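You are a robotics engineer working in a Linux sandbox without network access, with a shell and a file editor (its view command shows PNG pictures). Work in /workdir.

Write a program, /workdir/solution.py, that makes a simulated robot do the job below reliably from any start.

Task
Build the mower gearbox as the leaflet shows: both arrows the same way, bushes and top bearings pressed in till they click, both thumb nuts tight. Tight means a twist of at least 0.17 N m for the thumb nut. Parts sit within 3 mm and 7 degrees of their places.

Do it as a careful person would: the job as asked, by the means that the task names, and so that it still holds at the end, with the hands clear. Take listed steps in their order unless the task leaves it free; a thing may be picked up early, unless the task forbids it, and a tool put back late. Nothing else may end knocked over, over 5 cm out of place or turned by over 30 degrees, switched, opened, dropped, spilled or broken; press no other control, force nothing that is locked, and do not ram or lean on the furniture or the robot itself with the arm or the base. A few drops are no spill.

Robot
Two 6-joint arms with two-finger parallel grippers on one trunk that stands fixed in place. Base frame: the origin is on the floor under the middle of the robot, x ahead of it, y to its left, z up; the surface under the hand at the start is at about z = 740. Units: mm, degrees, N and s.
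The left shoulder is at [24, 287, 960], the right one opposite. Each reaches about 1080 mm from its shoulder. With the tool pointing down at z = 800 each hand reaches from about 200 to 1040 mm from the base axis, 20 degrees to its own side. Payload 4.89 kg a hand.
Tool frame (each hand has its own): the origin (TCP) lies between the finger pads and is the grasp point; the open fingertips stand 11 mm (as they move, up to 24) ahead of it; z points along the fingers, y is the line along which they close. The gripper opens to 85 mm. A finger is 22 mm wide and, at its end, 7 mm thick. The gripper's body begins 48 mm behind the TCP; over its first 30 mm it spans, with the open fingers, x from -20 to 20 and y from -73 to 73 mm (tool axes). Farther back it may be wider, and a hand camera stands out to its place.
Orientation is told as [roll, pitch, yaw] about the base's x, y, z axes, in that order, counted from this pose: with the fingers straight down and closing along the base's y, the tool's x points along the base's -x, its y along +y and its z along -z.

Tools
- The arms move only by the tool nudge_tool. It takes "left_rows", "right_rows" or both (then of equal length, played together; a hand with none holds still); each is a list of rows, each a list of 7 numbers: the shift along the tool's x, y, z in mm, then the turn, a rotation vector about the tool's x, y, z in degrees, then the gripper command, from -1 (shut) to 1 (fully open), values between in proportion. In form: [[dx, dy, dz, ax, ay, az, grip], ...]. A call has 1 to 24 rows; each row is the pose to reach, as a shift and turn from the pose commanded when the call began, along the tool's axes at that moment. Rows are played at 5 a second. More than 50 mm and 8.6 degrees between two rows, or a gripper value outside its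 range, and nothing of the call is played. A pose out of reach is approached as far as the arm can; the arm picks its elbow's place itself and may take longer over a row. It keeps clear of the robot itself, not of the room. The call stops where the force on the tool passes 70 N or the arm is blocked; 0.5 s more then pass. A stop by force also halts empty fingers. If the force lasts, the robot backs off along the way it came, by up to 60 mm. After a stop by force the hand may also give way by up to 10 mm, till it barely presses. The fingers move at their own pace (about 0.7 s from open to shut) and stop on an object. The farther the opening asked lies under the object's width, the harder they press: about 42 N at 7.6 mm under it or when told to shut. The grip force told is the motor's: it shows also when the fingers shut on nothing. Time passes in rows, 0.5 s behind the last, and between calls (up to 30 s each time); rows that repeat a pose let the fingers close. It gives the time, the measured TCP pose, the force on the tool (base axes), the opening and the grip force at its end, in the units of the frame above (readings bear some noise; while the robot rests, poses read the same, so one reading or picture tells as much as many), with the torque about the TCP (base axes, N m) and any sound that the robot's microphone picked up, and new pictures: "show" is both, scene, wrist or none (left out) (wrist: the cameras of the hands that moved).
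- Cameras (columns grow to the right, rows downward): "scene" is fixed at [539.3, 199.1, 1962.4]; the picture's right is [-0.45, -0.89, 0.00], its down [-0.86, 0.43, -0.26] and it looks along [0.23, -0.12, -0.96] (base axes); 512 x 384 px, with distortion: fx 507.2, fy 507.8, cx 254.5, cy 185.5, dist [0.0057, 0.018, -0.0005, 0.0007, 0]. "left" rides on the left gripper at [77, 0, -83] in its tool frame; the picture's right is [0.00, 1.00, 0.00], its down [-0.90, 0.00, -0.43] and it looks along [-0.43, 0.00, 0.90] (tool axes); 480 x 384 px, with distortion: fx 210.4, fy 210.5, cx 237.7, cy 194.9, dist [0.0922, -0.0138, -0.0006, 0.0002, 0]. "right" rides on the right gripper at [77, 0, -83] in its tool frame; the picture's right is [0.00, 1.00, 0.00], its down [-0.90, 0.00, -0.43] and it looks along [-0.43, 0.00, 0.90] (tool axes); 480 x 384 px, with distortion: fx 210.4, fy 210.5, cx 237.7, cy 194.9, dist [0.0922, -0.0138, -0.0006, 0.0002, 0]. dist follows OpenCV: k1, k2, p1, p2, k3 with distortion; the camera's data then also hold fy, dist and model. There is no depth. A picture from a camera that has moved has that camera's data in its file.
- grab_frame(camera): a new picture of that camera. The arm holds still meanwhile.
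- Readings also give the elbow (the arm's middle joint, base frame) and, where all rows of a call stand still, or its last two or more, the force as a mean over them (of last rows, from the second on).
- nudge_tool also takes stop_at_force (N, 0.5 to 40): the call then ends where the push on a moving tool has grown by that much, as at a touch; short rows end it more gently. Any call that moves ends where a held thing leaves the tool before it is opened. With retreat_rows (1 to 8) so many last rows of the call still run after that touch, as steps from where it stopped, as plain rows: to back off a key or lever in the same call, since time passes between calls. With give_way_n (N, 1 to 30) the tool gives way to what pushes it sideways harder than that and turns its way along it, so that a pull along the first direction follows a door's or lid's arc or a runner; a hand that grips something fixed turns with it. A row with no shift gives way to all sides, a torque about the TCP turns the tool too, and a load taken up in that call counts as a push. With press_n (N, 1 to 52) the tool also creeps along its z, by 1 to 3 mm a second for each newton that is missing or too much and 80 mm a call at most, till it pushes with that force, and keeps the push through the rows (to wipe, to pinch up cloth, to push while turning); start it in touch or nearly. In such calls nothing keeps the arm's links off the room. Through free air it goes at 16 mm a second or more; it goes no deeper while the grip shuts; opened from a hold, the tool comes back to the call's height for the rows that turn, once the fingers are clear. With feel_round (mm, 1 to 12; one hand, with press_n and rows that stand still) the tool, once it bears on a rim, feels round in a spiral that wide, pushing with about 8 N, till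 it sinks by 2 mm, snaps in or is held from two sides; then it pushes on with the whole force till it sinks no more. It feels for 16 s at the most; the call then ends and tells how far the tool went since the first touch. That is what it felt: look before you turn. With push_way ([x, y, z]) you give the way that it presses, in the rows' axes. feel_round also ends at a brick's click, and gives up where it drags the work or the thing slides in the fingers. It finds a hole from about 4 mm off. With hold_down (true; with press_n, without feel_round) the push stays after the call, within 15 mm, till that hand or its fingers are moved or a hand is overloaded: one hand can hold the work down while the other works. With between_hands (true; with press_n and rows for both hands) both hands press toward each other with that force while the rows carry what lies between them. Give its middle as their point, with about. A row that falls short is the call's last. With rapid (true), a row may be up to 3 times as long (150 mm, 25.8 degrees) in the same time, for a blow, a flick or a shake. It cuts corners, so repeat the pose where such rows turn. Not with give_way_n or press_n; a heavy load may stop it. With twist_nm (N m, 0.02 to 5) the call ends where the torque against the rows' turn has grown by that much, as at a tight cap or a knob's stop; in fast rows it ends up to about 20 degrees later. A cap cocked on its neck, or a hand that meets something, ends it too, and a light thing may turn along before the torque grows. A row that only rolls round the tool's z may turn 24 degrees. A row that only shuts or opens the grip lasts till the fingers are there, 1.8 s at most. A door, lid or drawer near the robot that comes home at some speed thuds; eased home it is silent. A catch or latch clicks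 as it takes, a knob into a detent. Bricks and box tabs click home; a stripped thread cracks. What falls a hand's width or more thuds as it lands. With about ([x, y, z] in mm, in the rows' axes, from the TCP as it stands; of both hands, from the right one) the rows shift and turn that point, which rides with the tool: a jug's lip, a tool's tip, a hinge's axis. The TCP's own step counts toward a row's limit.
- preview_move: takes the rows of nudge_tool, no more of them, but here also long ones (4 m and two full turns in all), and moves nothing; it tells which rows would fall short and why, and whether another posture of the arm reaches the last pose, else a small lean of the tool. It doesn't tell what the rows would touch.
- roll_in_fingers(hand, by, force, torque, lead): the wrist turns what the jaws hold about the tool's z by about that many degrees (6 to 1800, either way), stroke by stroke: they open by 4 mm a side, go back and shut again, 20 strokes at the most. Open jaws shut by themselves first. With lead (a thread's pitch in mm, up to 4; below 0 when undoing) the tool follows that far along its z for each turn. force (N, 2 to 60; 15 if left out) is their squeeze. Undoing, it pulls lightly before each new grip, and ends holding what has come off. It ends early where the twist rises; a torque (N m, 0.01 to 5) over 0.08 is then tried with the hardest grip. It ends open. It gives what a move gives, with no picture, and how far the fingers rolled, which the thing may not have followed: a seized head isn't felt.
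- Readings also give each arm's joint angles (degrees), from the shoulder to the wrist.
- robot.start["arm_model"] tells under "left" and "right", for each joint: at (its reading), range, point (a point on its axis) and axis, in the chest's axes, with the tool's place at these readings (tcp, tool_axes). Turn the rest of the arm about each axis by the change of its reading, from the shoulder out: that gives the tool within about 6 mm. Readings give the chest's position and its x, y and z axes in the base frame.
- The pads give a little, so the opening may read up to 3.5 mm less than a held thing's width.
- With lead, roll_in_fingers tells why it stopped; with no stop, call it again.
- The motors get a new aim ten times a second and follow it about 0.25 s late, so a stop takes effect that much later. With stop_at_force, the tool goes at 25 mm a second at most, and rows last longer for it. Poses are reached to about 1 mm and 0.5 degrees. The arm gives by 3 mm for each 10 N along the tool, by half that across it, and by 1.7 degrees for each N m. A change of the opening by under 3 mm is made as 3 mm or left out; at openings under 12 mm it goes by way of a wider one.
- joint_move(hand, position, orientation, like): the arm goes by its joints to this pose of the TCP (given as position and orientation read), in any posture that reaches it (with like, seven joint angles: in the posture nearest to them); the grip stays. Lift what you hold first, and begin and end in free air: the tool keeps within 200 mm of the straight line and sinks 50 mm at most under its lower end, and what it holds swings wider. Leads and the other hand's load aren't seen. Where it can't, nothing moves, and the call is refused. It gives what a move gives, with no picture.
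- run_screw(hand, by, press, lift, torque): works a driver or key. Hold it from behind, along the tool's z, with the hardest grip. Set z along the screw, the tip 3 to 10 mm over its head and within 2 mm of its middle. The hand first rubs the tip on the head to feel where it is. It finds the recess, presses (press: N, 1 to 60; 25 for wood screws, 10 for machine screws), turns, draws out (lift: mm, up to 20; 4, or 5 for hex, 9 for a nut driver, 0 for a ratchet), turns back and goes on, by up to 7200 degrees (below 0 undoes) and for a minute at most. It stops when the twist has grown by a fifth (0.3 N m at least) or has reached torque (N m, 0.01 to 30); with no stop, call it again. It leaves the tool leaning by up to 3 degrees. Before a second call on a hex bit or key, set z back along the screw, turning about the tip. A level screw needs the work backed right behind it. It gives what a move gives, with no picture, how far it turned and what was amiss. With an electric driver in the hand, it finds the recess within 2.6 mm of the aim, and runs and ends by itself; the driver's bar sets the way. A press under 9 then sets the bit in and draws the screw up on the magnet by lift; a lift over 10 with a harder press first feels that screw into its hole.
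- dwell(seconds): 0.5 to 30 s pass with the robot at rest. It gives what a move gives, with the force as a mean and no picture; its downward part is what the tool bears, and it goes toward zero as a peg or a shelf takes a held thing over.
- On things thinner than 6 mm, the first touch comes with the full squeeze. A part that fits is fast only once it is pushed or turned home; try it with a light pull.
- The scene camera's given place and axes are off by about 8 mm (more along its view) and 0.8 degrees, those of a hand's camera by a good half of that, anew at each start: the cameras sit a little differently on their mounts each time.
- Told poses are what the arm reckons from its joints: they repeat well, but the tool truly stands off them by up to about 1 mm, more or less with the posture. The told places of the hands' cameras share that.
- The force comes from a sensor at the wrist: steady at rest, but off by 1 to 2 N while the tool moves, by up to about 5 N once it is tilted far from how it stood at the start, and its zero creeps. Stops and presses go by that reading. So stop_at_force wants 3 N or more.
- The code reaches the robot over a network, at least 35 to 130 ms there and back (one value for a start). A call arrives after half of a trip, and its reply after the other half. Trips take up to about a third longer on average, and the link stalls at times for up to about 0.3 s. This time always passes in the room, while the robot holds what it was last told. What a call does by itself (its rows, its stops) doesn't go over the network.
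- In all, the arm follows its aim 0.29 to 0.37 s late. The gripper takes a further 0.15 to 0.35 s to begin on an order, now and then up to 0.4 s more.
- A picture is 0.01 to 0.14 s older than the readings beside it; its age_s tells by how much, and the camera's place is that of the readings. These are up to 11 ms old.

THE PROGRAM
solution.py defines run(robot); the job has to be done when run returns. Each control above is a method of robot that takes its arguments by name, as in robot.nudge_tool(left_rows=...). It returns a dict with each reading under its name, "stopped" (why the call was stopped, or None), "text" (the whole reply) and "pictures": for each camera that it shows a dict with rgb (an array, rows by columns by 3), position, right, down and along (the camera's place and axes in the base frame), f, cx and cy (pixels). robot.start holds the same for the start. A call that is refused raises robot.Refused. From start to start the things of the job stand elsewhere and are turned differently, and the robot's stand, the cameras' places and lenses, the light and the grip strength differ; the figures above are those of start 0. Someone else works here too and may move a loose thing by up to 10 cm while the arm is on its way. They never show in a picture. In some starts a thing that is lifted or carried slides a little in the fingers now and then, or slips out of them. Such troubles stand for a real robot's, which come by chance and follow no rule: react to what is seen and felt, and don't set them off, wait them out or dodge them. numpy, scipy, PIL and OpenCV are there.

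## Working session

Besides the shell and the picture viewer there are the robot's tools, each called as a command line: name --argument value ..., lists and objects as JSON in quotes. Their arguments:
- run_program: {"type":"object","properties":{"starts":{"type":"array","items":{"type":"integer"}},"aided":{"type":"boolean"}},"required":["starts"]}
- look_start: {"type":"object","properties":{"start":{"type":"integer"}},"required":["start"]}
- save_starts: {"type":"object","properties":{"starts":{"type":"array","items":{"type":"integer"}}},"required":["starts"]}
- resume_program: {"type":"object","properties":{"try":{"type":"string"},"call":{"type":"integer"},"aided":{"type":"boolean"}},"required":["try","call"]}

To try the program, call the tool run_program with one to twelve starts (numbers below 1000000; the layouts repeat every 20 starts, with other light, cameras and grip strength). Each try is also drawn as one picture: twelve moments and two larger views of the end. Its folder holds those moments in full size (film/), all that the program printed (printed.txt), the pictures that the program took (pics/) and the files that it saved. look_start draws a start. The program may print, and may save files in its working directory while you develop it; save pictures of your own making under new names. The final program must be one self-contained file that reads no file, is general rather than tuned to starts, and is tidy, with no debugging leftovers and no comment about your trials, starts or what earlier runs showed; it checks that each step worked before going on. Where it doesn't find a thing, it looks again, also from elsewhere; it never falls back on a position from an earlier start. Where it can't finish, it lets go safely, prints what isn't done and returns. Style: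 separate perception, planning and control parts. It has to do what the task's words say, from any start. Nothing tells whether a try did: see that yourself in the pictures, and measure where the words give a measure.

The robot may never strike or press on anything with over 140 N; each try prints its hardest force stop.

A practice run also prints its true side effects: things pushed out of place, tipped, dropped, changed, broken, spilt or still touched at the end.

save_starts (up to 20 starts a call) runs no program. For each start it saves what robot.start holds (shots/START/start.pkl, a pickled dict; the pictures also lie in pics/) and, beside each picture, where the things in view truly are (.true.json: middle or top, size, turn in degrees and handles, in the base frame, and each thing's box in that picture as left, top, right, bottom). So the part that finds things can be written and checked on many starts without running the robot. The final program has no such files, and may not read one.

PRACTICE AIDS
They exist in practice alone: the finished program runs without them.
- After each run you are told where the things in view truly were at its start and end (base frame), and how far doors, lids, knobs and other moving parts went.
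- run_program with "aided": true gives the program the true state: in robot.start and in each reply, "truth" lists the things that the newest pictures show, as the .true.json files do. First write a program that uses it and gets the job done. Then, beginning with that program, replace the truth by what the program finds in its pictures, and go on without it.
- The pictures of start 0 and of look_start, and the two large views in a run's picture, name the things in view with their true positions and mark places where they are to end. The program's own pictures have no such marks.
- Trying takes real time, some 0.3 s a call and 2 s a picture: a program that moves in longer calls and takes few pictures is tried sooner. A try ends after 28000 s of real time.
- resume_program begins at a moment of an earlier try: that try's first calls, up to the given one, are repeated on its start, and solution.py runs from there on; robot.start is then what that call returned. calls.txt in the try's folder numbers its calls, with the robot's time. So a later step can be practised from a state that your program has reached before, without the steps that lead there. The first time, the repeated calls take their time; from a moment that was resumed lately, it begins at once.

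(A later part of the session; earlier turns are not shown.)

```bash
cd /workdir; awk -F'[][ ]' '$2>=120 && $2<=330' runs/026_start10/notes.txt | cut -c1-230
```

```text
[124 231]   slid left [-70. -50.   0.] along 30.0 tilt 0 Frame(place=array([761.57,  39.43, 740.  ]), yaw=92.87399256599589)
[126 233]   body [760.33  43.41 740.64] 93.15 moved [-1.24  3.98  0.64] 0.27 0.53 124
[126 233]   body [760.34  44.51 739.98] 93.26 moved [-1.23  5.08 -0.02] 0.38 0.84 197
[126 233] STEP bush cpu 44
[129 238]   body [760.22  44.56 740.21] 93.2 moved [-0.12  0.05  0.21] -0.06 0.82 160
[131 241]   locate bush [645.6  148.65 740.  ] moved [0.47 0.22 0.  ]
[134 247]   picked left bush yaw 92 tilt 0 lean 0 w 21.9 [-0.4 -0.4  0.2] tips 10.6
[137 254] FORCED SLIP bush foot [757.54  87.33 768.2 ] w 0.0
[140 259] PRINT bush: the bush has slipped out of the fingers
[147 271]   strays bush 3 last [757.54  87.33 740.  ] [('bush [761.8  84.6 750. ] yaw 0 tilt 0', 0.88, 1.73), ('bush [672.8 -10.8 740. ] yaw 0 tilt 90', 0.3, 0.83), ('bush [ 796.2 -146.8  740. ] yaw 0 tilt 0', 0.54, 0.65)]
[153 295]   examined 3 bush [761.3  84.4 752. ] yaw 0 tilt 0 0.72 1.59 truth ([760.0, 86.0, 763.0], 27)
[156 300]   body [760.33  44.77 740.38] 93.23 moved [0.12 0.21 0.38] 0.03 0.71 138
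[158 302]   locate bush [760.84  84.49 752.  ] moved [-0.47  0.13  0.  ]
[161 309]   picked left bush yaw 104 tilt 0 lean 0 w 22.7 [0.  0.  0.1] tips 10.2
[165 316]   lowered 16.1 end 5.0 yaw 93 F [0.7 0.  1.1] w 22.7
[167 331]    !! left nudge_tool [757.3, 85.6, 784.4] [0.7, -0.7, 0.0] 21.3 [] stopped in row 2 (left hand): it sank and bears again, or is held from two sides []
[169 333]   lowered 9.4 end 5.0 yaw 93 F [-0.5 -0.8 -0.2] w 21.3
[176 343]   bears 8.31 F [-0.3 -0.2  0.1] w 13.2
[179 347] PRINT bush: the bush did not click
[181 349]   body [759.58  45.41 740.38] 93.42 moved [-0.75  0.64  0.38] 0.19 0.64 144
[185 356]   bears 7.71 F [ 0.1 -0.1  0.9] w 13.2
[188 360] PRINT bush: the bush did not click
[195 372]   strays bush 3 last [757.01  88.46 740.  ] [('bush [758.   83.5 758. ] yaw 0 tilt 180', 0.77, 1.49), ('bush [672. -12. 740.] yaw 0 tilt 99', 0.31, 0.87), ('bush [933.2 282.2 740.4] yaw 214 tilt 84', 0.37, 0.75)]
[201 395]   examined 3 bush [758.3  84.5 750. ] yaw 0 tilt 0 0.66 1.45 truth ([758.0, 87.0, 763.0], 28)
[204 400]   body [759.93  45.21 739.96] 93.39 moved [ 0.35 -0.2  -0.04] -0.03 0.74 143
[206 402]   locate bush [757.76  82.25 750.  ] moved [-0.5  -2.21  0.  ]
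[209 409]   picked left bush yaw 104 tilt 0 lean 0 w 21.9 [-1.  -0.2 -0.3] tips 10.4
[213 416]   lowered 14.5 end 5.0 yaw 93 F [-0.4 -0.6 -0.1] w 21.9
[215 432]    !! left nudge_tool [757.8, 82.0, 782.8] [-0.2, 0.7, 0.6] 20.8 [] stopped in row 2 (left hand): it sank and bears again, or is held from two sides []
[217 434]   lowered 8.2 end 5.0 yaw 93 F [-1.1  0.3 -0.2] w 20.8
[224 444]   bears 7.42 F [-0.6 -0.2  0.3] w 14.0
[227 448] PRINT bush: the bush did not click
[229 450]   body [759.72  45.35 740.53] 93.44 moved [-0.21  0.13  0.53] 0.05 0.67 149
[233 457]   bears 7.32 F [-1.2 -0.2  0.7] w 14.0
[236 462] PRINT bush: the bush did not click
[243 472]   strays bush 3 last [757.13  88.39 740.  ] [('bush [757.6  83.4 758. ] yaw 0 tilt 180', 0.76, 1.54)]
[249 492]   examined 3 bush [757.9  84.1 750. ] yaw 0 tilt 0 0.66 1.49 truth ([757.0, 87.0, 763.0], 28)
[252 498]   body [759.9   45.29 740.19] 93.39 moved [ 0.19 -0.06  0.19] -0.05 0.68 132
[254 500]   locate bush [669.05  41.34 740.  ] moved [ 0.05 -0.66  0.  ]
[257 507]   picked left bush yaw 69 tilt 0 lean 0 w 21.3 [-0.4 -0.4 -0.3] tips 10.7
[262 516]   lowered 29.0 end 5.0 yaw 93 F [-0.4 -0.4 -0.6] w 20.8
[264 518]   lowered 29.7 end 5.0 yaw 93 F [ 0.1 -1.   0.7] w 20.8
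[266 520]   lowered 29.6 end 5.0 yaw 93 F [-0.7 -0.3  0.4] w 20.8
[268 522]   lowered 29.8 end 5.0 yaw 93 F [ 0.  -0.6  0.2] w 20.8
[270 535]    !! left nudge_tool [759.6, 93.1, 796.9] [-0.3, -0.3, 0.8] 20.8 [] stopped in row 2 (left hand): it sank and bears again, or is held from two sides []
[272 537]   lowered 22.0 end 5.0 yaw 93 F [-0.3 -0.1 -0.2] w 20.8
[274 557]    !! left nudge_tool [757.5, 89.2, 795.5] [-1.7, -4.6, 8.0] 20.8 []  []
[276 559]   lowered 21.1 end 5.0 yaw 93 F [-0.6  0.   0.7] w 20.8
[277 560] PRINT bush: the bush does not go into its place
[279 567]   lowered -3.4 end -3.5 yaw 90 F [-0.4 -0.2 -0.4] w 20.8
[281 570]   set down [849. 138. 740.] 90 0
[288 581]   strays bush 3 last [849. 138. 740.] [('bush [849.8 141.2 740. ] yaw 0 tilt 0', 0.74, 1.53), ('bush [852.  151.5 740. ] yaw 80 tilt 61', 0.36, 0.86), ('bush [672.  -12.5 740. ] yaw 62 tilt 96', 0.45, 0.74)]
[294 605]   examined 3 bush [850.  141.8 740. ] yaw 0 tilt 0 0.68 1.52 truth ([850.0, 142.0, 749.0], 0)
[297 611]   body [759.83  45.27 740.21] 93.41 moved [-0.07 -0.02  0.21] 0.02 0.7 136
[299 614]   locate bush [652.59 262.19 740.  ] moved [ 0.32 -0.8   0.  ]
[302 620]   picked left bush yaw 148 tilt 0 lean 0 w 21.9 [-0.2 -0.4  0. ] tips 10.7
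[306 629]   lowered 27.1 end 5.0 yaw 93 F [-0.1  0.  -0.2] w 21.9
[308 648]    !! left nudge_tool [756.5, 87.7, 801.4] [2.1, -0.5, 7.2] 21.9 []  []
[310 650]   lowered 26.9 end 5.0 yaw 93 F [-0.2 -0.5  0.4] w 21.9
[312 670]    !! left nudge_tool [753.9, 89.6, 801.5] [-3.9, -2.0, 7.4] 21.9 []  []
[314 672]   lowered 26.6 end 5.0 yaw 93 F [-0.5 -0.3 -0.7] w 21.9
[315 673] PRINT bush: the bush does not go into its place
[318 681]   lowered -0.6 end -3.5 yaw 92 F [-0.1  0.1 -0.3] w 21.9
[320 684]   set down [717. 198. 740.] 92 0
[327 696]   strays bush 3 last [717. 198. 740.] [('bush [717.2 198.  740. ] yaw 0 tilt 0', 0.78, 1.54), ('bush [755.3  93.8 758. ] yaw 0 tilt 0', 0.56, 1.14), ('bush [668.8  -7.5 740. ] yaw 62 tilt 98', 0.44, 1.13)]
```

```bash
cd /workdir; wc -l src/*.py; cat src/00_head.py src/05_kit.py
```

```text
    64 src/00_head.py
   107 src/05_kit.py
   249 src/10_view.py
   235 src/12_base.py
   257 src/14_parts.py
   148 src/16_strays.py
    73 src/20_reach.py
   247 src/22_scene.py
   278 src/24_plans.py
    99 src/30_arm.py
   220 src/32_crew.py
   135 src/38_scout.py
   290 src/40_job.py
  2402 total
"""Builds the mower gearbox of the leaflet with two arms.

The file has five parts: the kit's measures, perception, planning, control and the job itself.
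Lengths are in mm, angles in degrees and forces in N, all in the robot's base frame.
"""
import itertools
import re
from dataclasses import dataclass, field, replace
from functools import cached_property, lru_cache, partial

import cv2
import numpy as np
from scipy.ndimage import gaussian_filter1d, maximum_filter
from scipy.optimize import least_squares, linear_sum_assignment
from scipy.spatial import cKDTree
from scipy.spatial.transform import Rotation

UP = np.array([0.0, 0.0, 1.0])
TOOL_DOWN = np.diag([-1.0, 1.0, -1.0])


def wrap(angle):
    return (angle + 180.0) % 360.0 - 180.0


def attitude(yaw, tilt=0.0):
    """The axes of a thing that is turned by yaw and whose top leans backwards by tilt."""
    (c, s, _), (ct, st, _) = heading(yaw), heading(tilt)
    return np.array([[c * ct, -s, -c * st], [s * ct, c, -s * st], [st, 0, ct]])


def heading(yaw):
    return np.array([np.cos(np.radians(yaw)), np.sin(np.radians(yaw)), 0.0])


def apart(a, b):
    """The level distance between two points."""
    return float(np.hypot(a[0] - b[0], a[1] - b[1]))


@dataclass(frozen=True)
class Pose:
    """A tool pose whose fingers close along a level line.

    At yaw 0 the camera is on the robot's side. A tilt below 0 lifts the camera.
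    """
    position: np.ndarray
    yaw: float = 0.0
    tilt: float = 0.0

    @cached_property
    def axes(self):
        return attitude(self.yaw, self.tilt) @ TOOL_DOWN

    def moved(self, shift):
        return replace(self, position=self.position + shift)

    def raised(self, height):
        return self.moved(height * UP)

    def at_height(self, z):
        return self.raised(z - self.position[2])


# ----------------------------------------------------------------------------------------------
# The kit. The base's and the cover's own frames lie under their middle hole, x along the arrow.
# ----------------------------------------------------------------------------------------------

BENCH_Z, BENCH_FRONT = 740.0, 595.0
HOLES = (43.125, 0.0, -43.125)
STUDS = (86.25, -98.25)
BODY_MIDDLE = -6.0
FLANGE_TOP, DECK_TOP, STUD_TOP = 7.0, 18.0, 87.0
COVER_SHOULDER, COVER_TOP = 44.0, 56.0
BASE_HALF, COVER_HALF, RACK_HALF = (122.0, 50.0), (106.0, 40.0), (62.0, 25.0)
RACK_FLOOR, RACK_TOP, RACK_HOLES = 6.0, 28.0, (40.0, 0.0, -40.0)


@dataclass(frozen=True, eq=False)
class Shape:
    """A thing that the fingers can take. Heights count from its foot as it stands upright."""
    name: str
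    tiers: tuple          # its cross-section, from below: bottom, top, radius
    grip_height: float    # where the fingertips end when they hold it by its top tier

    @property
    def height(self):
        return self.tiers[-1][1]

    @property
    def radius(self):
        return max(radius for _, _, radius in self.tiers)

    def depth(self, tilt):
        """How far its middle lies over its lowest point when it is so tilted."""
        cos, sin, _ = heading(tilt)
        return max(radius * abs(sin) + (self.height / 2 - z) * cos for bottom, top, radius in self.tiers for z in (bottom, top))

    def top(self, tilt):
        return self.depth(tilt) + self.depth(tilt + 180)


@dataclass(frozen=True, eq=False)
class Kind(Shape):
    """A kind of round part."""
    count: int
    metal: str
    face: tuple           # the inner and outer radius of its top face
    bore: tuple           # the bore's radius, and how far under the top it begins
    rests: tuple          # the tilts at which it can lie still
    rims: tuple           # circular edges seen from above: height, radius
    lower_rims: tuple = ()
    cores: tuple = ()     # what is solid of its toothed or grooved tiers: bottom, top, radius

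    @property
    def walls(self):
        """The tiers that are smooth cylinders."""
        return tuple(tier for tier in self.tiers if not any(tier[0] <= core[0] < tier[1] for core in self.cores))

    @property
    def alike_both_ways(self):
        return len(self.tiers) == 1


BASE = Shape('base', ((0, FLANGE_TOP, 50), (FLANGE_TOP, DECK_TOP, 40)), FLANGE_TOP + 2.5)
COVER = Shape('cover', ((0, COVER_SHOULDER, 40), (COVER_SHOULDER, COVER_TOP, 21)), COVER_SHOULDER + 2)
BUSH = Kind('bush', ((0, 10, 7.5), (10, 18, 11)), 10.5, 3, 'bronze', (6.7, 10.6), (5.4, 1.2), (0, 70, 90, 180),
            ((17.5, 11), (10, 11), (0.5, 7.5)))
DOWEL = Kind('dowel', ((0, 22, 6),), 13, 2, 'steel', (3.9, 5.4), (3.9, 0), (0, 90), ((21.1, 5.9), (0.7, 5.9)))
SPACER = Kind('spacer', ((0, 12, 9),), 4, 1, 'steel', (5.0, 9.0), (5.2, 0.5), (0, 90), ((12, 8.95), (0.8, 8.95)))
LARGE_GEAR = Kind('large gear', ((0, 9.7, 30), (9.7, 23, 11.1)), 13, 1, 'steel', (5.8, 10.2), (5.3, 0.5), (0, 90, 145, 180),
                  ((22.2, 11.2), (9.7, 24.5)), ((0, 24.5),), ((0, 9.7, 24.5),))
DOUBLE_GEAR = Kind('double gear', ((0, 12, 17), (12, 21.6, 30), (21.6, 32, 11.1)), 23.5, 1, 'brass', (5.5, 10.1), (5.35, 0.5),
                   (0, 43, 90, 151, 180), ((31.2, 11.2), (21.6, 24.6)), ((12, 24.6), (0, 11)), ((12, 21.6, 24.6), (0, 12, 11)))
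SMALL_GEAR = Kind('small gear', ((0, 10, 17), (10, 20, 11.1)), 11.5, 1, 'steel', (5.5, 10.5), (5.4, 0.4), (0, 90, 120, 180),
                  ((19.3, 11.1),), ((0, 11),), ((0, 10, 11),))
NUT = Kind('thumb nut', ((0, 14, 11.9),), 4, 2, 'brass', (5.3, 11.1), (4.4, 1.0), (0, 90), ((13.2, 11.9), (0.7, 11.9)))
BEARING = Kind('top bearing', ((0, 8, 9), (8, 16, 12.4)), 8.5, 3, 'steel', (5.6, 9.1), (5.5, 0), (0, 66, 90, 180),
               ((16, 9.3), (14.5, 12.5), (8, 12.5), (0.5, 9)))
PULLEY = Kind('pulley', ((0, 14, 25), (14, 23, 11)), 15.5, 1, 'steel', (5.2, 11.0), (5.2, 0), (0, 90, 147, 180),
              ((23, 11), (14, 11), (14, 25), (2, 25)), (), ((12.5, 14, 25), (0, 2, 25), (2, 12.5, 19)))
SHORT_SHAFT = Kind('short shaft', ((0, 74, 5),), 56, 2, 'steel', (3.3, 4.9), (), (0, 58, 68, 90), ((74, 3.9), (1.1, 5)))
LONG_SHAFT = Kind('long shaft', ((0, 94, 5),), 76, 1, 'steel', (3.3, 4.9), (), (0, 58, 72, 90), ((94, 3.9), (1.1, 5)))
SHAFTS = (LONG_SHAFT, SHORT_SHAFT)
RINGS = (BUSH, DOWEL, SPACER, LARGE_GEAR, DOUBLE_GEAR, SMALL_GEAR, NUT, BEARING, PULLEY)


@dataclass(frozen=True, eq=False)
class Seat:
    """Where a part belongs, along the base. Heights are those of its foot over the bench."""
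    kind: Shape
    along: float
    height: float
    entries: tuple        # where it meets a hole or a pin on its way down
    teeth: float = 0.0    # where its teeth meet those of its neighbour
    snaps: bool = False


BUSH_SEATS = [Seat(BUSH, along, 8, (DECK_TOP,), snaps=True) for along in HOLES]
DOWEL_SEATS = [Seat(DOWEL, along, 7, (STUD_TOP, DECK_TOP)) for along in STUDS]
SHAFT_SEATS = [Seat(kind, along, 7, (26,)) for kind, along in zip((LONG_SHAFT, SHORT_SHAFT, SHORT_SHAFT), HOLES)]
GEAR_SEATS = [Seat(SPACER, HOLES[0], 26, (101,)), Seat(LARGE_GEAR, HOLES[2], 26, (81,)),
              Seat(DOUBLE_GEAR, HOLES[1], 26, (81,), teeth=35.7), Seat(SMALL_GEAR, HOLES[0], 38, (101,), teeth=47.7)]
COVER_SEAT = Seat(COVER, BODY_MIDDLE, DECK_TOP, (101, STUD_TOP, 29))
NUT_SEATS = [Seat(NUT, along, 74, (STUD_TOP,)) for along in STUDS]
BEARING_SEATS = [Seat(BEARING, along, 66, (top, 74), snaps=True) for along, top in zip(HOLES, (101, 81, 81))]
PULLEY_SEAT = Seat(PULLEY, HOLES[0], 82, (101,))
SEATS = BUSH_SEATS + DOWEL_SEATS + SHAFT_SEATS + GEAR_SEATS + NUT_SEATS + BEARING_SEATS + [PULLEY_SEAT]
THREAD_START, THREAD_PITCH = 81.4, 1.25
```

```bash
cd /workdir; cat src/40_job.py
```

```text
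# ----------------------------------------------------------------------------------------------
# The job
# ----------------------------------------------------------------------------------------------

class Job:
    """The leaflet's steps, each tried again where it goes wrong."""

    def __init__(self, robot):
        self.scene = Scene()
        self.crew = Crew(robot, self.scene)
        self.arms = self.crew.arms
        self.scout = Scout(self.crew)
        self.unproven, self.second_looks, self.cover_home = set(), set(), None

    def steps(self):
        def building_in(seats):
            return [(seat.kind.name, partial(self.build_in, seat)) for seat in seats]

        return ([('stock-taking', self.scout.take_stock), ('base', self.place_base)]
                + building_in(BUSH_SEATS + DOWEL_SEATS + SHAFT_SEATS + GEAR_SEATS)
                + [('check of the bushes', self.reseat_bushes), ('cover', self.mount_cover)]
                + building_in(NUT_SEATS + BEARING_SEATS + [PULLEY_SEAT]))

    def attempt(self, name, step):
        self.scene.felt.clear()
        for _ in range(12):
            try:
                self.free_hands()
                self.scout.settle_doubts()
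                return step()
            except Setback as setback:
                print(f'{name}: {setback}')
        raise Unfinished('it went wrong too often')

    def free_hands(self):
        for arm in self.arms:
            if arm.hold and arm.hold.kind is COVER:
                cover, yaw = self.cover_home
                self.crew.set_down(arm, cover.point(BODY_MIDDLE), yaw)
                self.scene.cover = cover
            elif arm.hold:
                self.set_aside(arm, doubt=arm.hold.kind in RINGS)

    def set_aside(self, arm, banned=None, doubt=False):
        """Sets the part in the hand on a free spot. With doubt, or if it is laid down, it is looked at again before it is used."""
        hold = arm.hold
        takers = self.arms if banned else builders(self.arms, self.scene.base, 20) or self.arms
        place = plan_set_down(arm, self.scene, takers, banned) or plan_set_down(arm, self.scene, self.arms)
        if place is None:
            raise Unfinished(f'there is no room to set the {hold.kind.name} down')
        self.crew.set_down(arm, *place)
        self.scene.loose.append(Part(hold.kind, *place, hold.lean))
        if doubt or hold.lean:
            self.scene.doubted.append(self.scene.loose[-1])

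    def take(self, part, grasp):
        scene = self.scene
        if grasp.look:
            self.scout.confirm_part(part, grasp)
            if room_to_descend(grasp.arm.reach, grasp.hold, part.foot, grasp.yaw, scene.obstacles(part)) < 2:
                raise Setback(f'something stands in the way of the {part.kind.name}')
        try:
            self.crew.pick(grasp.arm, grasp.hold, part.foot, grasp.yaw)
        except Setback:
            scene.disprove(part)
            raise
        scene.loose.remove(part)
        scene.disproved.clear()
        scene.felt.clear()
        self.crew.lift(grasp.arm)

    def shift(self, part, banned=None):
        """Moves a part to a free place in good reach, and turns it towards upright if it has fallen over."""
        kind, obstacles = part.kind, self.scene.obstacles(part)
        if part.tilt:
            grasp = plan_turn(self.arms, part, obstacles)
        else:
            heights = (3.5,) * (kind in RINGS and not kind.cores) + (kind.grip_height,)
            grasp = plan_grasp(self.arms, part, [upright_hold(kind, tilt, height) for tilt in TILTS for height in heights], obstacles)
        if grasp is None:
            return self.make_room(part)
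        self.take(part, grasp)
        grasp.arm.hold = grasp.arm.hold.turned(grasp.turn)
        self.set_aside(grasp.arm, banned)

    def make_room(self, part):
        """Moves away a neighbour that keeps the fingers from a part."""
        if self.scene.felt:
            return self.scene.felt.clear()
        for other in sorted(self.scene.loose, key=lambda other: apart(other.foot, part.foot)):
            holds = [upright_hold(other.kind, tilt) for tilt in TILTS]
            if other is not part and apart(other.foot, part.foot) < 130 and not other.tilt:
                if grasp := plan_grasp(self.arms, other, holds, self.scene.obstacles(other)):
                    self.take(other, grasp)
                    return self.set_aside(grasp.arm, lambda spots, _: np.linalg.norm(spots - part.foot, axis=1) < 150)
        self.scene.disprove(part)
        raise Setback(f'there is no way to take the {part.kind.name}')

    def choose(self, seat):
        """A part for this seat and a grasp with which it can be put in. If there is none, parts are moved or stood up first."""
        kind, scene = seat.kind, self.scene
        holds = [upright_hold(kind, tilt) for tilt in TILTS if kind in SHAFTS or abs(tilt) <= STEEPEST_MOUNT * (kind is not NUT)]
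        for _ in range(6):
            if not any(part.kind is kind for part in scene.loose):
                scene.lose(kind, scene.base.place)
            self.scout.settle_doubts()
            parts = sorted((part for part in scene.loose if part.kind is kind), key=lambda part: not part.tilt)
            grasps = {part: plan_grasp(self.arms, part, holds, scene.obstacles(part), lambda arm, hold: plan_mount(arm.reach, scene, seat, hold, part))
                      for part in parts if not parts[0].tilt}
            if grasp := cheapest(grasps.values()):
                return next(part for part in parts if grasps[part] is grasp), grasp
            self.shift(parts[0])
        raise Setback(f'the {kind.name} is not yet ready to be taken')

    def build_in(self, seat):
        if seat not in self.scene.filled:
            self.mount(seat)
        if seat.snaps:
            self.press_home(seat)
        elif seat.kind is NUT:
            self.check_nut(seat)
        elif seat in self.unproven and seat.kind.radius > PRESS_OPENING / 2:
            self.check_seated(seat)

    def mount(self, seat):
        part, grasp = self.choose(seat)
        arm, hold = grasp.arm, grasp.hold
        yaw, look = plan_mount(arm.reach, self.scene, seat, hold, part)
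        base = self.scout.measure(BASE, arm, look, hold.opening)
        self.take(part, grasp)
        self.crew.heard('snap')
        proven = self.crew.insert(arm, seat, base, yaw)
        self.scene.filled.append(seat)
        if seat.kind is NUT:
            proven = self.crew.screw_down(arm)
        self.unproven = self.unproven - {seat} if proven else self.unproven | {seat}
        self.crew.let_go(arm, hold.opening, hold.hover)

    def take_back(self, seat, reason):
        """Gives a part up as built in, so that it is looked for and put in anew."""
        self.scene.filled.remove(seat)
        self.scene.lose(seat.kind, self.scene.in_seat(seat).foot)
        raise Setback(f'the {seat.kind.name} {reason}')

    def bear_on(self, seat):
        """Sets the fingers on a part that is built in. Gives the arm, and how far the part stands over its place."""
        plan = plan_press(sorted(self.arms, key=lambda arm: arm.parked), self.scene, seat)
        if plan is None:
            self.place_base()
            raise Setback(f'the {seat.kind.name} is out of reach')
        arm, yaw, look = plan
        if arm is not self.scout.measured_by:
            self.scout.measure(BASE, arm, look, 32)
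        return arm, self.crew.bear_on(arm, self.scene.base.point(seat.along, 0, seat.height + seat.kind.height), yaw)

    def press_home(self, seat):
        arm, proud = self.bear_on(seat)
        snapped = -2 < proud < 7 and (self.crew.heard('snap') or self.crew.press(arm, (22, 32, 42, 50)))
        self.crew.withdraw(arm)
        if not snapped:
            self.doubt_seat(seat, 'did not click')

    def check_seated(self, seat):
        arm, proud = self.bear_on(seat)
        self.crew.withdraw(arm)
        if abs(proud) > 2:
            self.doubt_seat(seat, 'is not down in its place')

    def doubt_seat(self, seat, reason):
        """Has the gearbox measured again; if that has been done for this part already, the part is taken out."""
        if seat in self.second_looks:
            self.second_looks.remove(seat)
            self.take_back(seat, reason)
        self.second_looks.add(seat)
        self.scout.measured_by = None
        raise Setback(f'the {seat.kind.name} {reason}')

    def check_nut(self, seat):
        """Feels whether a thumb nut is down on the cover, and turns it on if it is not or did not get tight."""
        arm, proud = self.bear_on(seat)
        self.crew.withdraw(arm)
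        if proud < -2:
            self.doubt_seat(seat, 'is not on its stud')
        if proud > 2 or seat in self.unproven:
            hold = upright_hold(NUT, 0)
            self.crew.close_on(arm, hold, self.scene.in_seat(seat).foot + proud * UP, arm.pose.yaw)
            self.unproven = self.unproven - {seat} if self.crew.screw_down(arm) else self.unproven | {seat}
            self.crew.let_go(arm, hold.opening, hold.hover)
            raise Setback('a thumb nut needed more turns')

    def reseat_bushes(self):
        """If a bush was heard to come loose under the gears, presses on their hubs till each is home."""
        if any('pop' in sound for sound in self.crew.sounds):
            for seat in GEAR_SEATS[1:]:
                arm, proud = self.bear_on(seat)
                if -2 < proud < 5:
                    self.crew.press(arm, (22, 32, 42))
                self.crew.withdraw(arm)

    def bring_nearer(self, body, half, alongs, suits):
        """Slides the base or the cover to a place that suits, or clears the way for that."""
        scene, frame = self.scene, getattr(self.scene, body.name)
        rings = [part for part in scene.loose if part.kind in RINGS]
        studs = [frame.world(STUD_POINTS)] * (body is BASE)
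        for shift, blocking in plan_slides(frame, half, suits, scene.obstacles(body, *rings), rings)[:40]:
            others = scene.obstacles(body, *blocking)

            def usable(arm, hold, foot, yaw):
                return all(room_to_descend(arm.reach, hold, foot + share * shift, yaw, others) >= 5 for share in np.linspace(1, 0.1, 10))

            if grasp := plan_body_grasp(self.arms, body, frame, alongs, 40, np.concatenate([others] + studs), usable):
                break
        else:
            return
        for part in blocking:
            self.scout.settle_doubts()
            self.shift(part, lambda spots, radius: swept_gap(spots, frame, half, shift) < radius + 26)
        if not blocking:
            measured = self.scout.measure(body, grasp.arm, grasp.look, grasp.hold.opening)
            if apart(measured.place, frame.place) < 6:
                grasp.yaw += measured.yaw - frame.yaw
                setattr(scene, body.name, self.crew.slide(measured, grasp, shift))
                self.scout.measure(body, grasp.arm, grasp.look.moved(shift))

    def place_base(self):
        """Brings the base where both arms can work on it upright, or else one of them."""
        for wanted, _ in itertools.product((2, 1), range(6)):
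            if len(builders(self.arms, self.scene.base, 22)) >= wanted:
                return
            self.bring_nearer(BASE, BASE_HALF, BODY_MIDDLE + np.arange(-54, 55, 18), lambda base: len(builders(self.arms, base, 30)) >= wanted)
        raise Unfinished('the base cannot be brought within reach')

    def mount_cover(self):
        scene, crew = self.scene, self.crew

        def reaches_seat(arm, hold, cover, yaw):
            pose = hold.pose(scene.base.point(BODY_MIDDLE, 0, DECK_TOP), yaw + scene.base.yaw - cover.yaw)
            return arm.reach.holds(pose) and arm.reach.holds(pose.raised(96))

        def suits(cover):
            hold = upright_hold(COVER, 0)
            return any(arm.reach.holds(hold.pose(cover.point(BODY_MIDDLE, 0, 34), yaw), 30) and reaches_seat(arm, hold, cover, yaw)
                       for arm in self.arms for yaw in (cover.yaw, cover.yaw + 180))

        if not scene.cover:
            self.scout.search_body(COVER)
        for _ in range(5):
            grasp = plan_body_grasp(self.arms, COVER, scene.cover, [BODY_MIDDLE], 16, scene.obstacles(COVER),
                                    lambda arm, hold, _, yaw: reaches_seat(arm, hold, scene.cover, yaw))
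            if grasp:
                break
            self.bring_nearer(COVER, COVER_HALF, BODY_MIDDLE + np.arange(-72, 73, 18), suits)
        else:
            raise Unfinished('the cover cannot be brought within reach')
        arm, hold, turn = grasp.arm, grasp.hold, grasp.yaw - scene.cover.yaw
        look = plan_look(arm.reach, scene.base.point(BODY_MIDDLE, 0, DECK_TOP), scene.base.yaw + turn, hold.tilt,
                         (215, 240, 270), hold.opening, scene.obstacles(), slants=(0, 8, 16, 24))
        on_base = apart(scene.cover.place, scene.base.place) < 6
        base = scene.base if on_base or not look else self.scout.measure(BASE, arm, look[1], hold.opening)
        cover = self.scout.measure(COVER, arm, grasp.look, hold.opening)
        crew.pick(arm, hold, cover.point(BODY_MIDDLE), cover.yaw + turn)
        scene.cover, self.cover_home = None, (cover, cover.yaw + turn)
        crew.lift(arm)
        if not crew.insert(arm, COVER_SEAT, base, base.yaw + turn):
            arm.rise(96, 6)
            raise Setback('the cover does not go right down')
        scene.covered = True
        crew.let_go(arm, hold.opening, 30)

    def finish(self):
        """Sets down whatever is still held and takes the hands clear."""
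        for action in [self.free_hands] * 2 + [partial(self.crew.park, arm) for arm in self.arms]:
            try:
                action()
            except (Setback, Unfinished) as trouble:
                print(f'clearing up: {trouble}')


def run(robot):
    job = Job(robot)
    steps = job.steps()
    for done, (name, step) in enumerate(steps):
        try:
            job.attempt(name, step)
        except Unfinished as reason:
            print(f'Stopped at the {name}: {reason}. Not done: {", ".join(name for name, _ in steps[done:])}.')
            break
    else:
        print('The gearbox is built.')
    job.finish()
```

```bash
cd /workdir; cat src/32_crew.py
```

```text
# ----------------------------------------------------------------------------------------------
# Control: handling things
# ----------------------------------------------------------------------------------------------

TOUCH = 4.0
PRESS_OPENING = 13.5
NUT_TORQUE = 0.26


def descent(start, end, careful, fast=4.5):
    """Falling heights from start to end, close together round the careful ones."""
    heights = [max(start, end + 0.1)]
    while heights[-1] > end:
        ahead = min((heights[-1] - height for height in careful if heights[-1] > height - 3), default=99)
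        heights.append(max(heights[-1] - np.clip(ahead - 2, 1.0, fast), end))
    return heights[1:]


class Crew:
    """Both arms among the things on the bench. One works while the other stands aside."""

    def __init__(self, robot, scene):
        self.scene, self.sounds = scene, []
        self.arms = [Arm(robot, side, self.sounds) for side in ('left', 'right')]

    def heard(self, sound):
        """Whether the microphone has picked up this sound since it was last asked for."""
        count = len(self.sounds)
        self.sounds[:] = [each for each in self.sounds if sound not in each]
        return len(self.sounds) < count

    def travel(self, arm, goal, opening=None):
        opening = arm.opening if opening is None or arm.hold else opening
        for _ in range(3):
            plan, load = (plan_carry, arm.hold) if arm.hold else (plan_route, [arm.opening, opening])
            legs = plan(arm.reach, arm.pose, goal, load, self.scene.obstacles())
            if legs is None:
                raise Setback(f'the {arm.side} arm finds no clear way')
            up, across, down = (leg + leg[-1:] for leg in legs)
            if opening != arm.opening:
                if not arm.follow(up, rapid=True):
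                    continue
                arm.opening, up = opening, []
            arrived = arm.follow(up + across + down, rapid=True)
            self.check_hold(arm)
            if arrived:
                return
        raise Setback(f'the {arm.side} arm is held up on its way')

    def park(self, arm):
        if not arm.parked:
            self.travel(arm, Pose(np.array([560.0, 520.0 * arm.outward, 1000.0])))
            arm.parked = True

    def go(self, arm, goal, opening=None):
        for other in self.arms:
            if other is not arm:
                self.park(other)
        self.travel(arm, goal, opening)

    def look_from(self, arm, pose, opening=None):
        self.go(arm, pose, opening)
        return arm.look()

    def check_hold(self, arm):
        hold = arm.hold
        if hold and 'left the tool' in arm.stopped:
            arm.follow([arm.pose] * 4)
        if hold and abs(arm.width - hold.width) > 3.5:
            self.scene.lose(hold.kind, arm.held_foot, arm.pose.yaw)
            self.let_go(arm, hold.opening, 20)
            raise Setback(f'the {hold.kind.name} has slipped out of the fingers')

    def close_on(self, arm, hold, foot, yaw):
        """Comes down round a thing and shuts the fingers on it. For a very low grip, the fingertips first feel for the floor."""
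        pose = hold.pose(foot, yaw)
        self.go(arm, pose.raised(hold.hover), hold.opening)
        if abs(arm.width - hold.opening) > 3:
            arm.set_opening(hold.opening)
        growth = (fingertip_lead(hold.width) - fingertip_lead(hold.opening)) * heading(hold.tilt)[0]
        floor = -hold.tips - growth
        end, careful = (floor - 2.5, [floor]) if hold.tips < 2.5 else (0.0, [])
        if not arm.follow([pose.raised(height) for height in descent(hold.hover, end, careful, 3.5)], stop_at_force=4.5):
            if arm.position[2] - pose.position[2] > max(careful, default=0.0) + 2.8:
                tips = [arm.position + arm.axes @ [0, side * (arm.width / 2 + 4), fingertip_lead(arm.width)] for side in (-1, 1)]
                self.scene.felt[:] = tips
                arm.move(pose.raised(hold.hover), 15)
                raise Setback('the fingers met something on their way down')
            arm.move(pose.at_height(arm.position[2] + growth + 0.7))
        arm.set_opening(0)
        if not -hold.slack < arm.width - hold.width < 2.5:
            self.let_go(arm, hold.opening, hold.hover)
            raise Setback(f'the fingers did not find the {hold.kind.name}')

    def pick(self, arm, hold, foot, yaw):
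        self.close_on(arm, hold, foot, yaw)
        middle = arm.axes.T @ (foot + hold.kind.depth(hold.lean) * UP - arm.position)
        arm.hold = replace(hold, width=arm.width, middle=middle * [1, 0, 1])

    def lift(self, arm):
        hold, start = arm.hold, arm.pose
        lifted = arm.rise(34, 6, stop_at_force=20)
        self.check_hold(arm)
        if not lifted and arm.position[2] < start.position[2] + 25:
            arm.move(start, 4, stop_at_force=TOUCH)
            self.scene.lose(hold.kind, arm.held_foot, arm.pose.yaw)
            self.let_go(arm, hold.opening, hold.hover)
            raise Setback(f'the {hold.kind.name} is caught on something')

    def let_go(self, arm, opening, rise):
        arm.hold = None
        arm.set_opening(opening)
        arm.rise(rise)

    def lower(self, arm, place, yaw, end, careful):
        """Lowers the load over a place till it touches or its foot is at the height end. Gives the height reached."""
        start = arm.held_foot[2] - place[2]
        poses = [arm.hold.pose(place + height * UP, yaw) for height in descent(start, end, careful)]
        if not arm.follow(poses, stop_at_force=TOUCH + (arm.hold.kind is COVER)):
            self.check_hold(arm)
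            arm.move(arm.hold.pose(np.r_[place[:2], arm.held_foot[2] + 0.3], yaw))
        self.check_hold(arm)
        return arm.held_foot[2] - place[2]

    def set_down(self, arm, spot, yaw):
        hold = arm.hold
        self.go(arm, hold.pose(spot + 34 * UP, yaw))
        landing = max(-hold.tips, 0)
        height = self.lower(arm, spot, yaw, landing - 3.5, [landing])
        if height > landing + 6 + 6 * len(self.scene.felt):
            self.scene.felt.append(spot + height * UP)
            arm.rise(20)
            raise Setback(f'something is in the way where the {hold.kind.name} was to stand')
        self.let_go(arm, hold.opening, hold.hover)

    def coax(self, arm):
        """Pushes lightly on a part that sticks in a mouth. If it bears on the rim instead, it feels its way in."""
        start = arm.position[2]
        arm.follow([arm.pose] * 8, press_n=8, push_way=[float(value) for value in -arm.axes[2]])
        self.check_hold(arm)
        if arm.position[2] > start - 3:
            arm.follow([arm.pose] * 2, press_n=8, feel_round=4, push_way=[float(value) for value in -arm.axes[2]])
            self.check_hold(arm)

    def insert(self, arm, seat, base, yaw):
        """Lowers the part in the hand into its seat. Tells whether it was felt to arrive, rather than just to be well in."""
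        hold, place = arm.hold, base.point(seat.along)
        rest = THREAD_START if seat.kind is NUT else seat.height + 1.5 * seat.snaps
        gates = seat.entries + (seat.teeth,) * bool(seat.teeth)
        over = hold.pose(place + (gates[0] + 10) * UP, yaw)
        self.go(arm, over)
        free, turned, easings, coaxings = arm.force, yaw, 3, 2
        swings = [8, -8, 16, -16, 4, -4, 12, -12]
        while (height := self.lower(arm, place, turned, rest - 4.5, (*gates, rest, rest - 2))) > rest + 2.3:
            push = (arm.force - free) * [1, 1, 0]
            if np.linalg.norm(push) > 1.6 and easings:
                place, easings = place + 0.2 * push, easings - 1
            elif height < gates[-1] - 5:
                return False
            elif height < seat.teeth + 4 and swings:
                arm.move(hold.pose(place + (height + 1.5) * UP, turned))
                turned = yaw + swings.pop(0)
                arm.move(hold.pose(place + (height + 1.5) * UP, turned))
            elif coaxings and height > seat.teeth + 4:
                self.coax(arm)
                place, coaxings = np.r_[arm.held_foot[:2], place[2]], coaxings - 1
            else:
                break
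        if height > rest + 2.3 or (height < rest - 3.8 and arm.force[2] < free[2] + 2):
            arm.move(arm.pose.at_height(over.position[2]), 5)
            self.check_hold(arm)
            raise Setback(f'the {seat.kind.name} does not go into its place')
        return True

    def bear_on(self, arm, top, yaw):
        """Sets the nearly shut fingers on a part's top, a shaft between them. Gives how far over top they touch."""
        def tips_at(height):
            return Pose(top + (height + fingertip_lead(PRESS_OPENING)) * UP, yaw)

        self.go(arm, tips_at(36), 32)
        if arm.move(tips_at(14), 6, stop_at_force=TOUCH):
            arm.set_opening(PRESS_OPENING)
            arm.follow([tips_at(height) for height in descent(14, -3.5, [1], 2.5)], stop_at_force=TOUCH)
        return arm.tips_z - top[2]

    def press(self, arm, forces):
        """Pushes down harder step by step till something snaps in. Tells whether it did."""
        for force in forces:
            arm.follow([arm.pose] * 6, press_n=force)
            if self.heard('snap'):
                return True
        return False

    def withdraw(self, arm):
        arm.rise(4)
        arm.set_opening(32)
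        arm.rise(32)

    def screw_down(self, arm):
        """Turns the nut between the fingers down its stud. Tells whether it got tight."""
        arm.hold = None
        for _ in range(5):
            arm.call('roll_in_fingers', hand=arm.side, by=1800, force=15, torque=NUT_TORQUE, lead=THREAD_PITCH)
            arm.aim_where_it_is()
            arm.opening = arm.width
            if 'twist' in arm.stopped or arm.tips_z < BENCH_Z + NUT_SEATS[0].height + 1:
                break
        return 'rose to the torque' in arm.stopped

    def slide(self, frame, grasp, shift):
        """Draws the base or the cover over the bench. Gives the frame where it should be then."""
        arm, hold = grasp.arm, grasp.hold
        self.close_on(arm, hold, frame.point(grasp.along), grasp.yaw)
        start = arm.pose
        arm.follow(line(start, start.moved(shift), 5), stop_at_force=18)
        shift = (arm.position - start.position) * [1, 1, 0]
        self.let_go(arm, hold.opening, 30)
        return frame.moved(shift)
```

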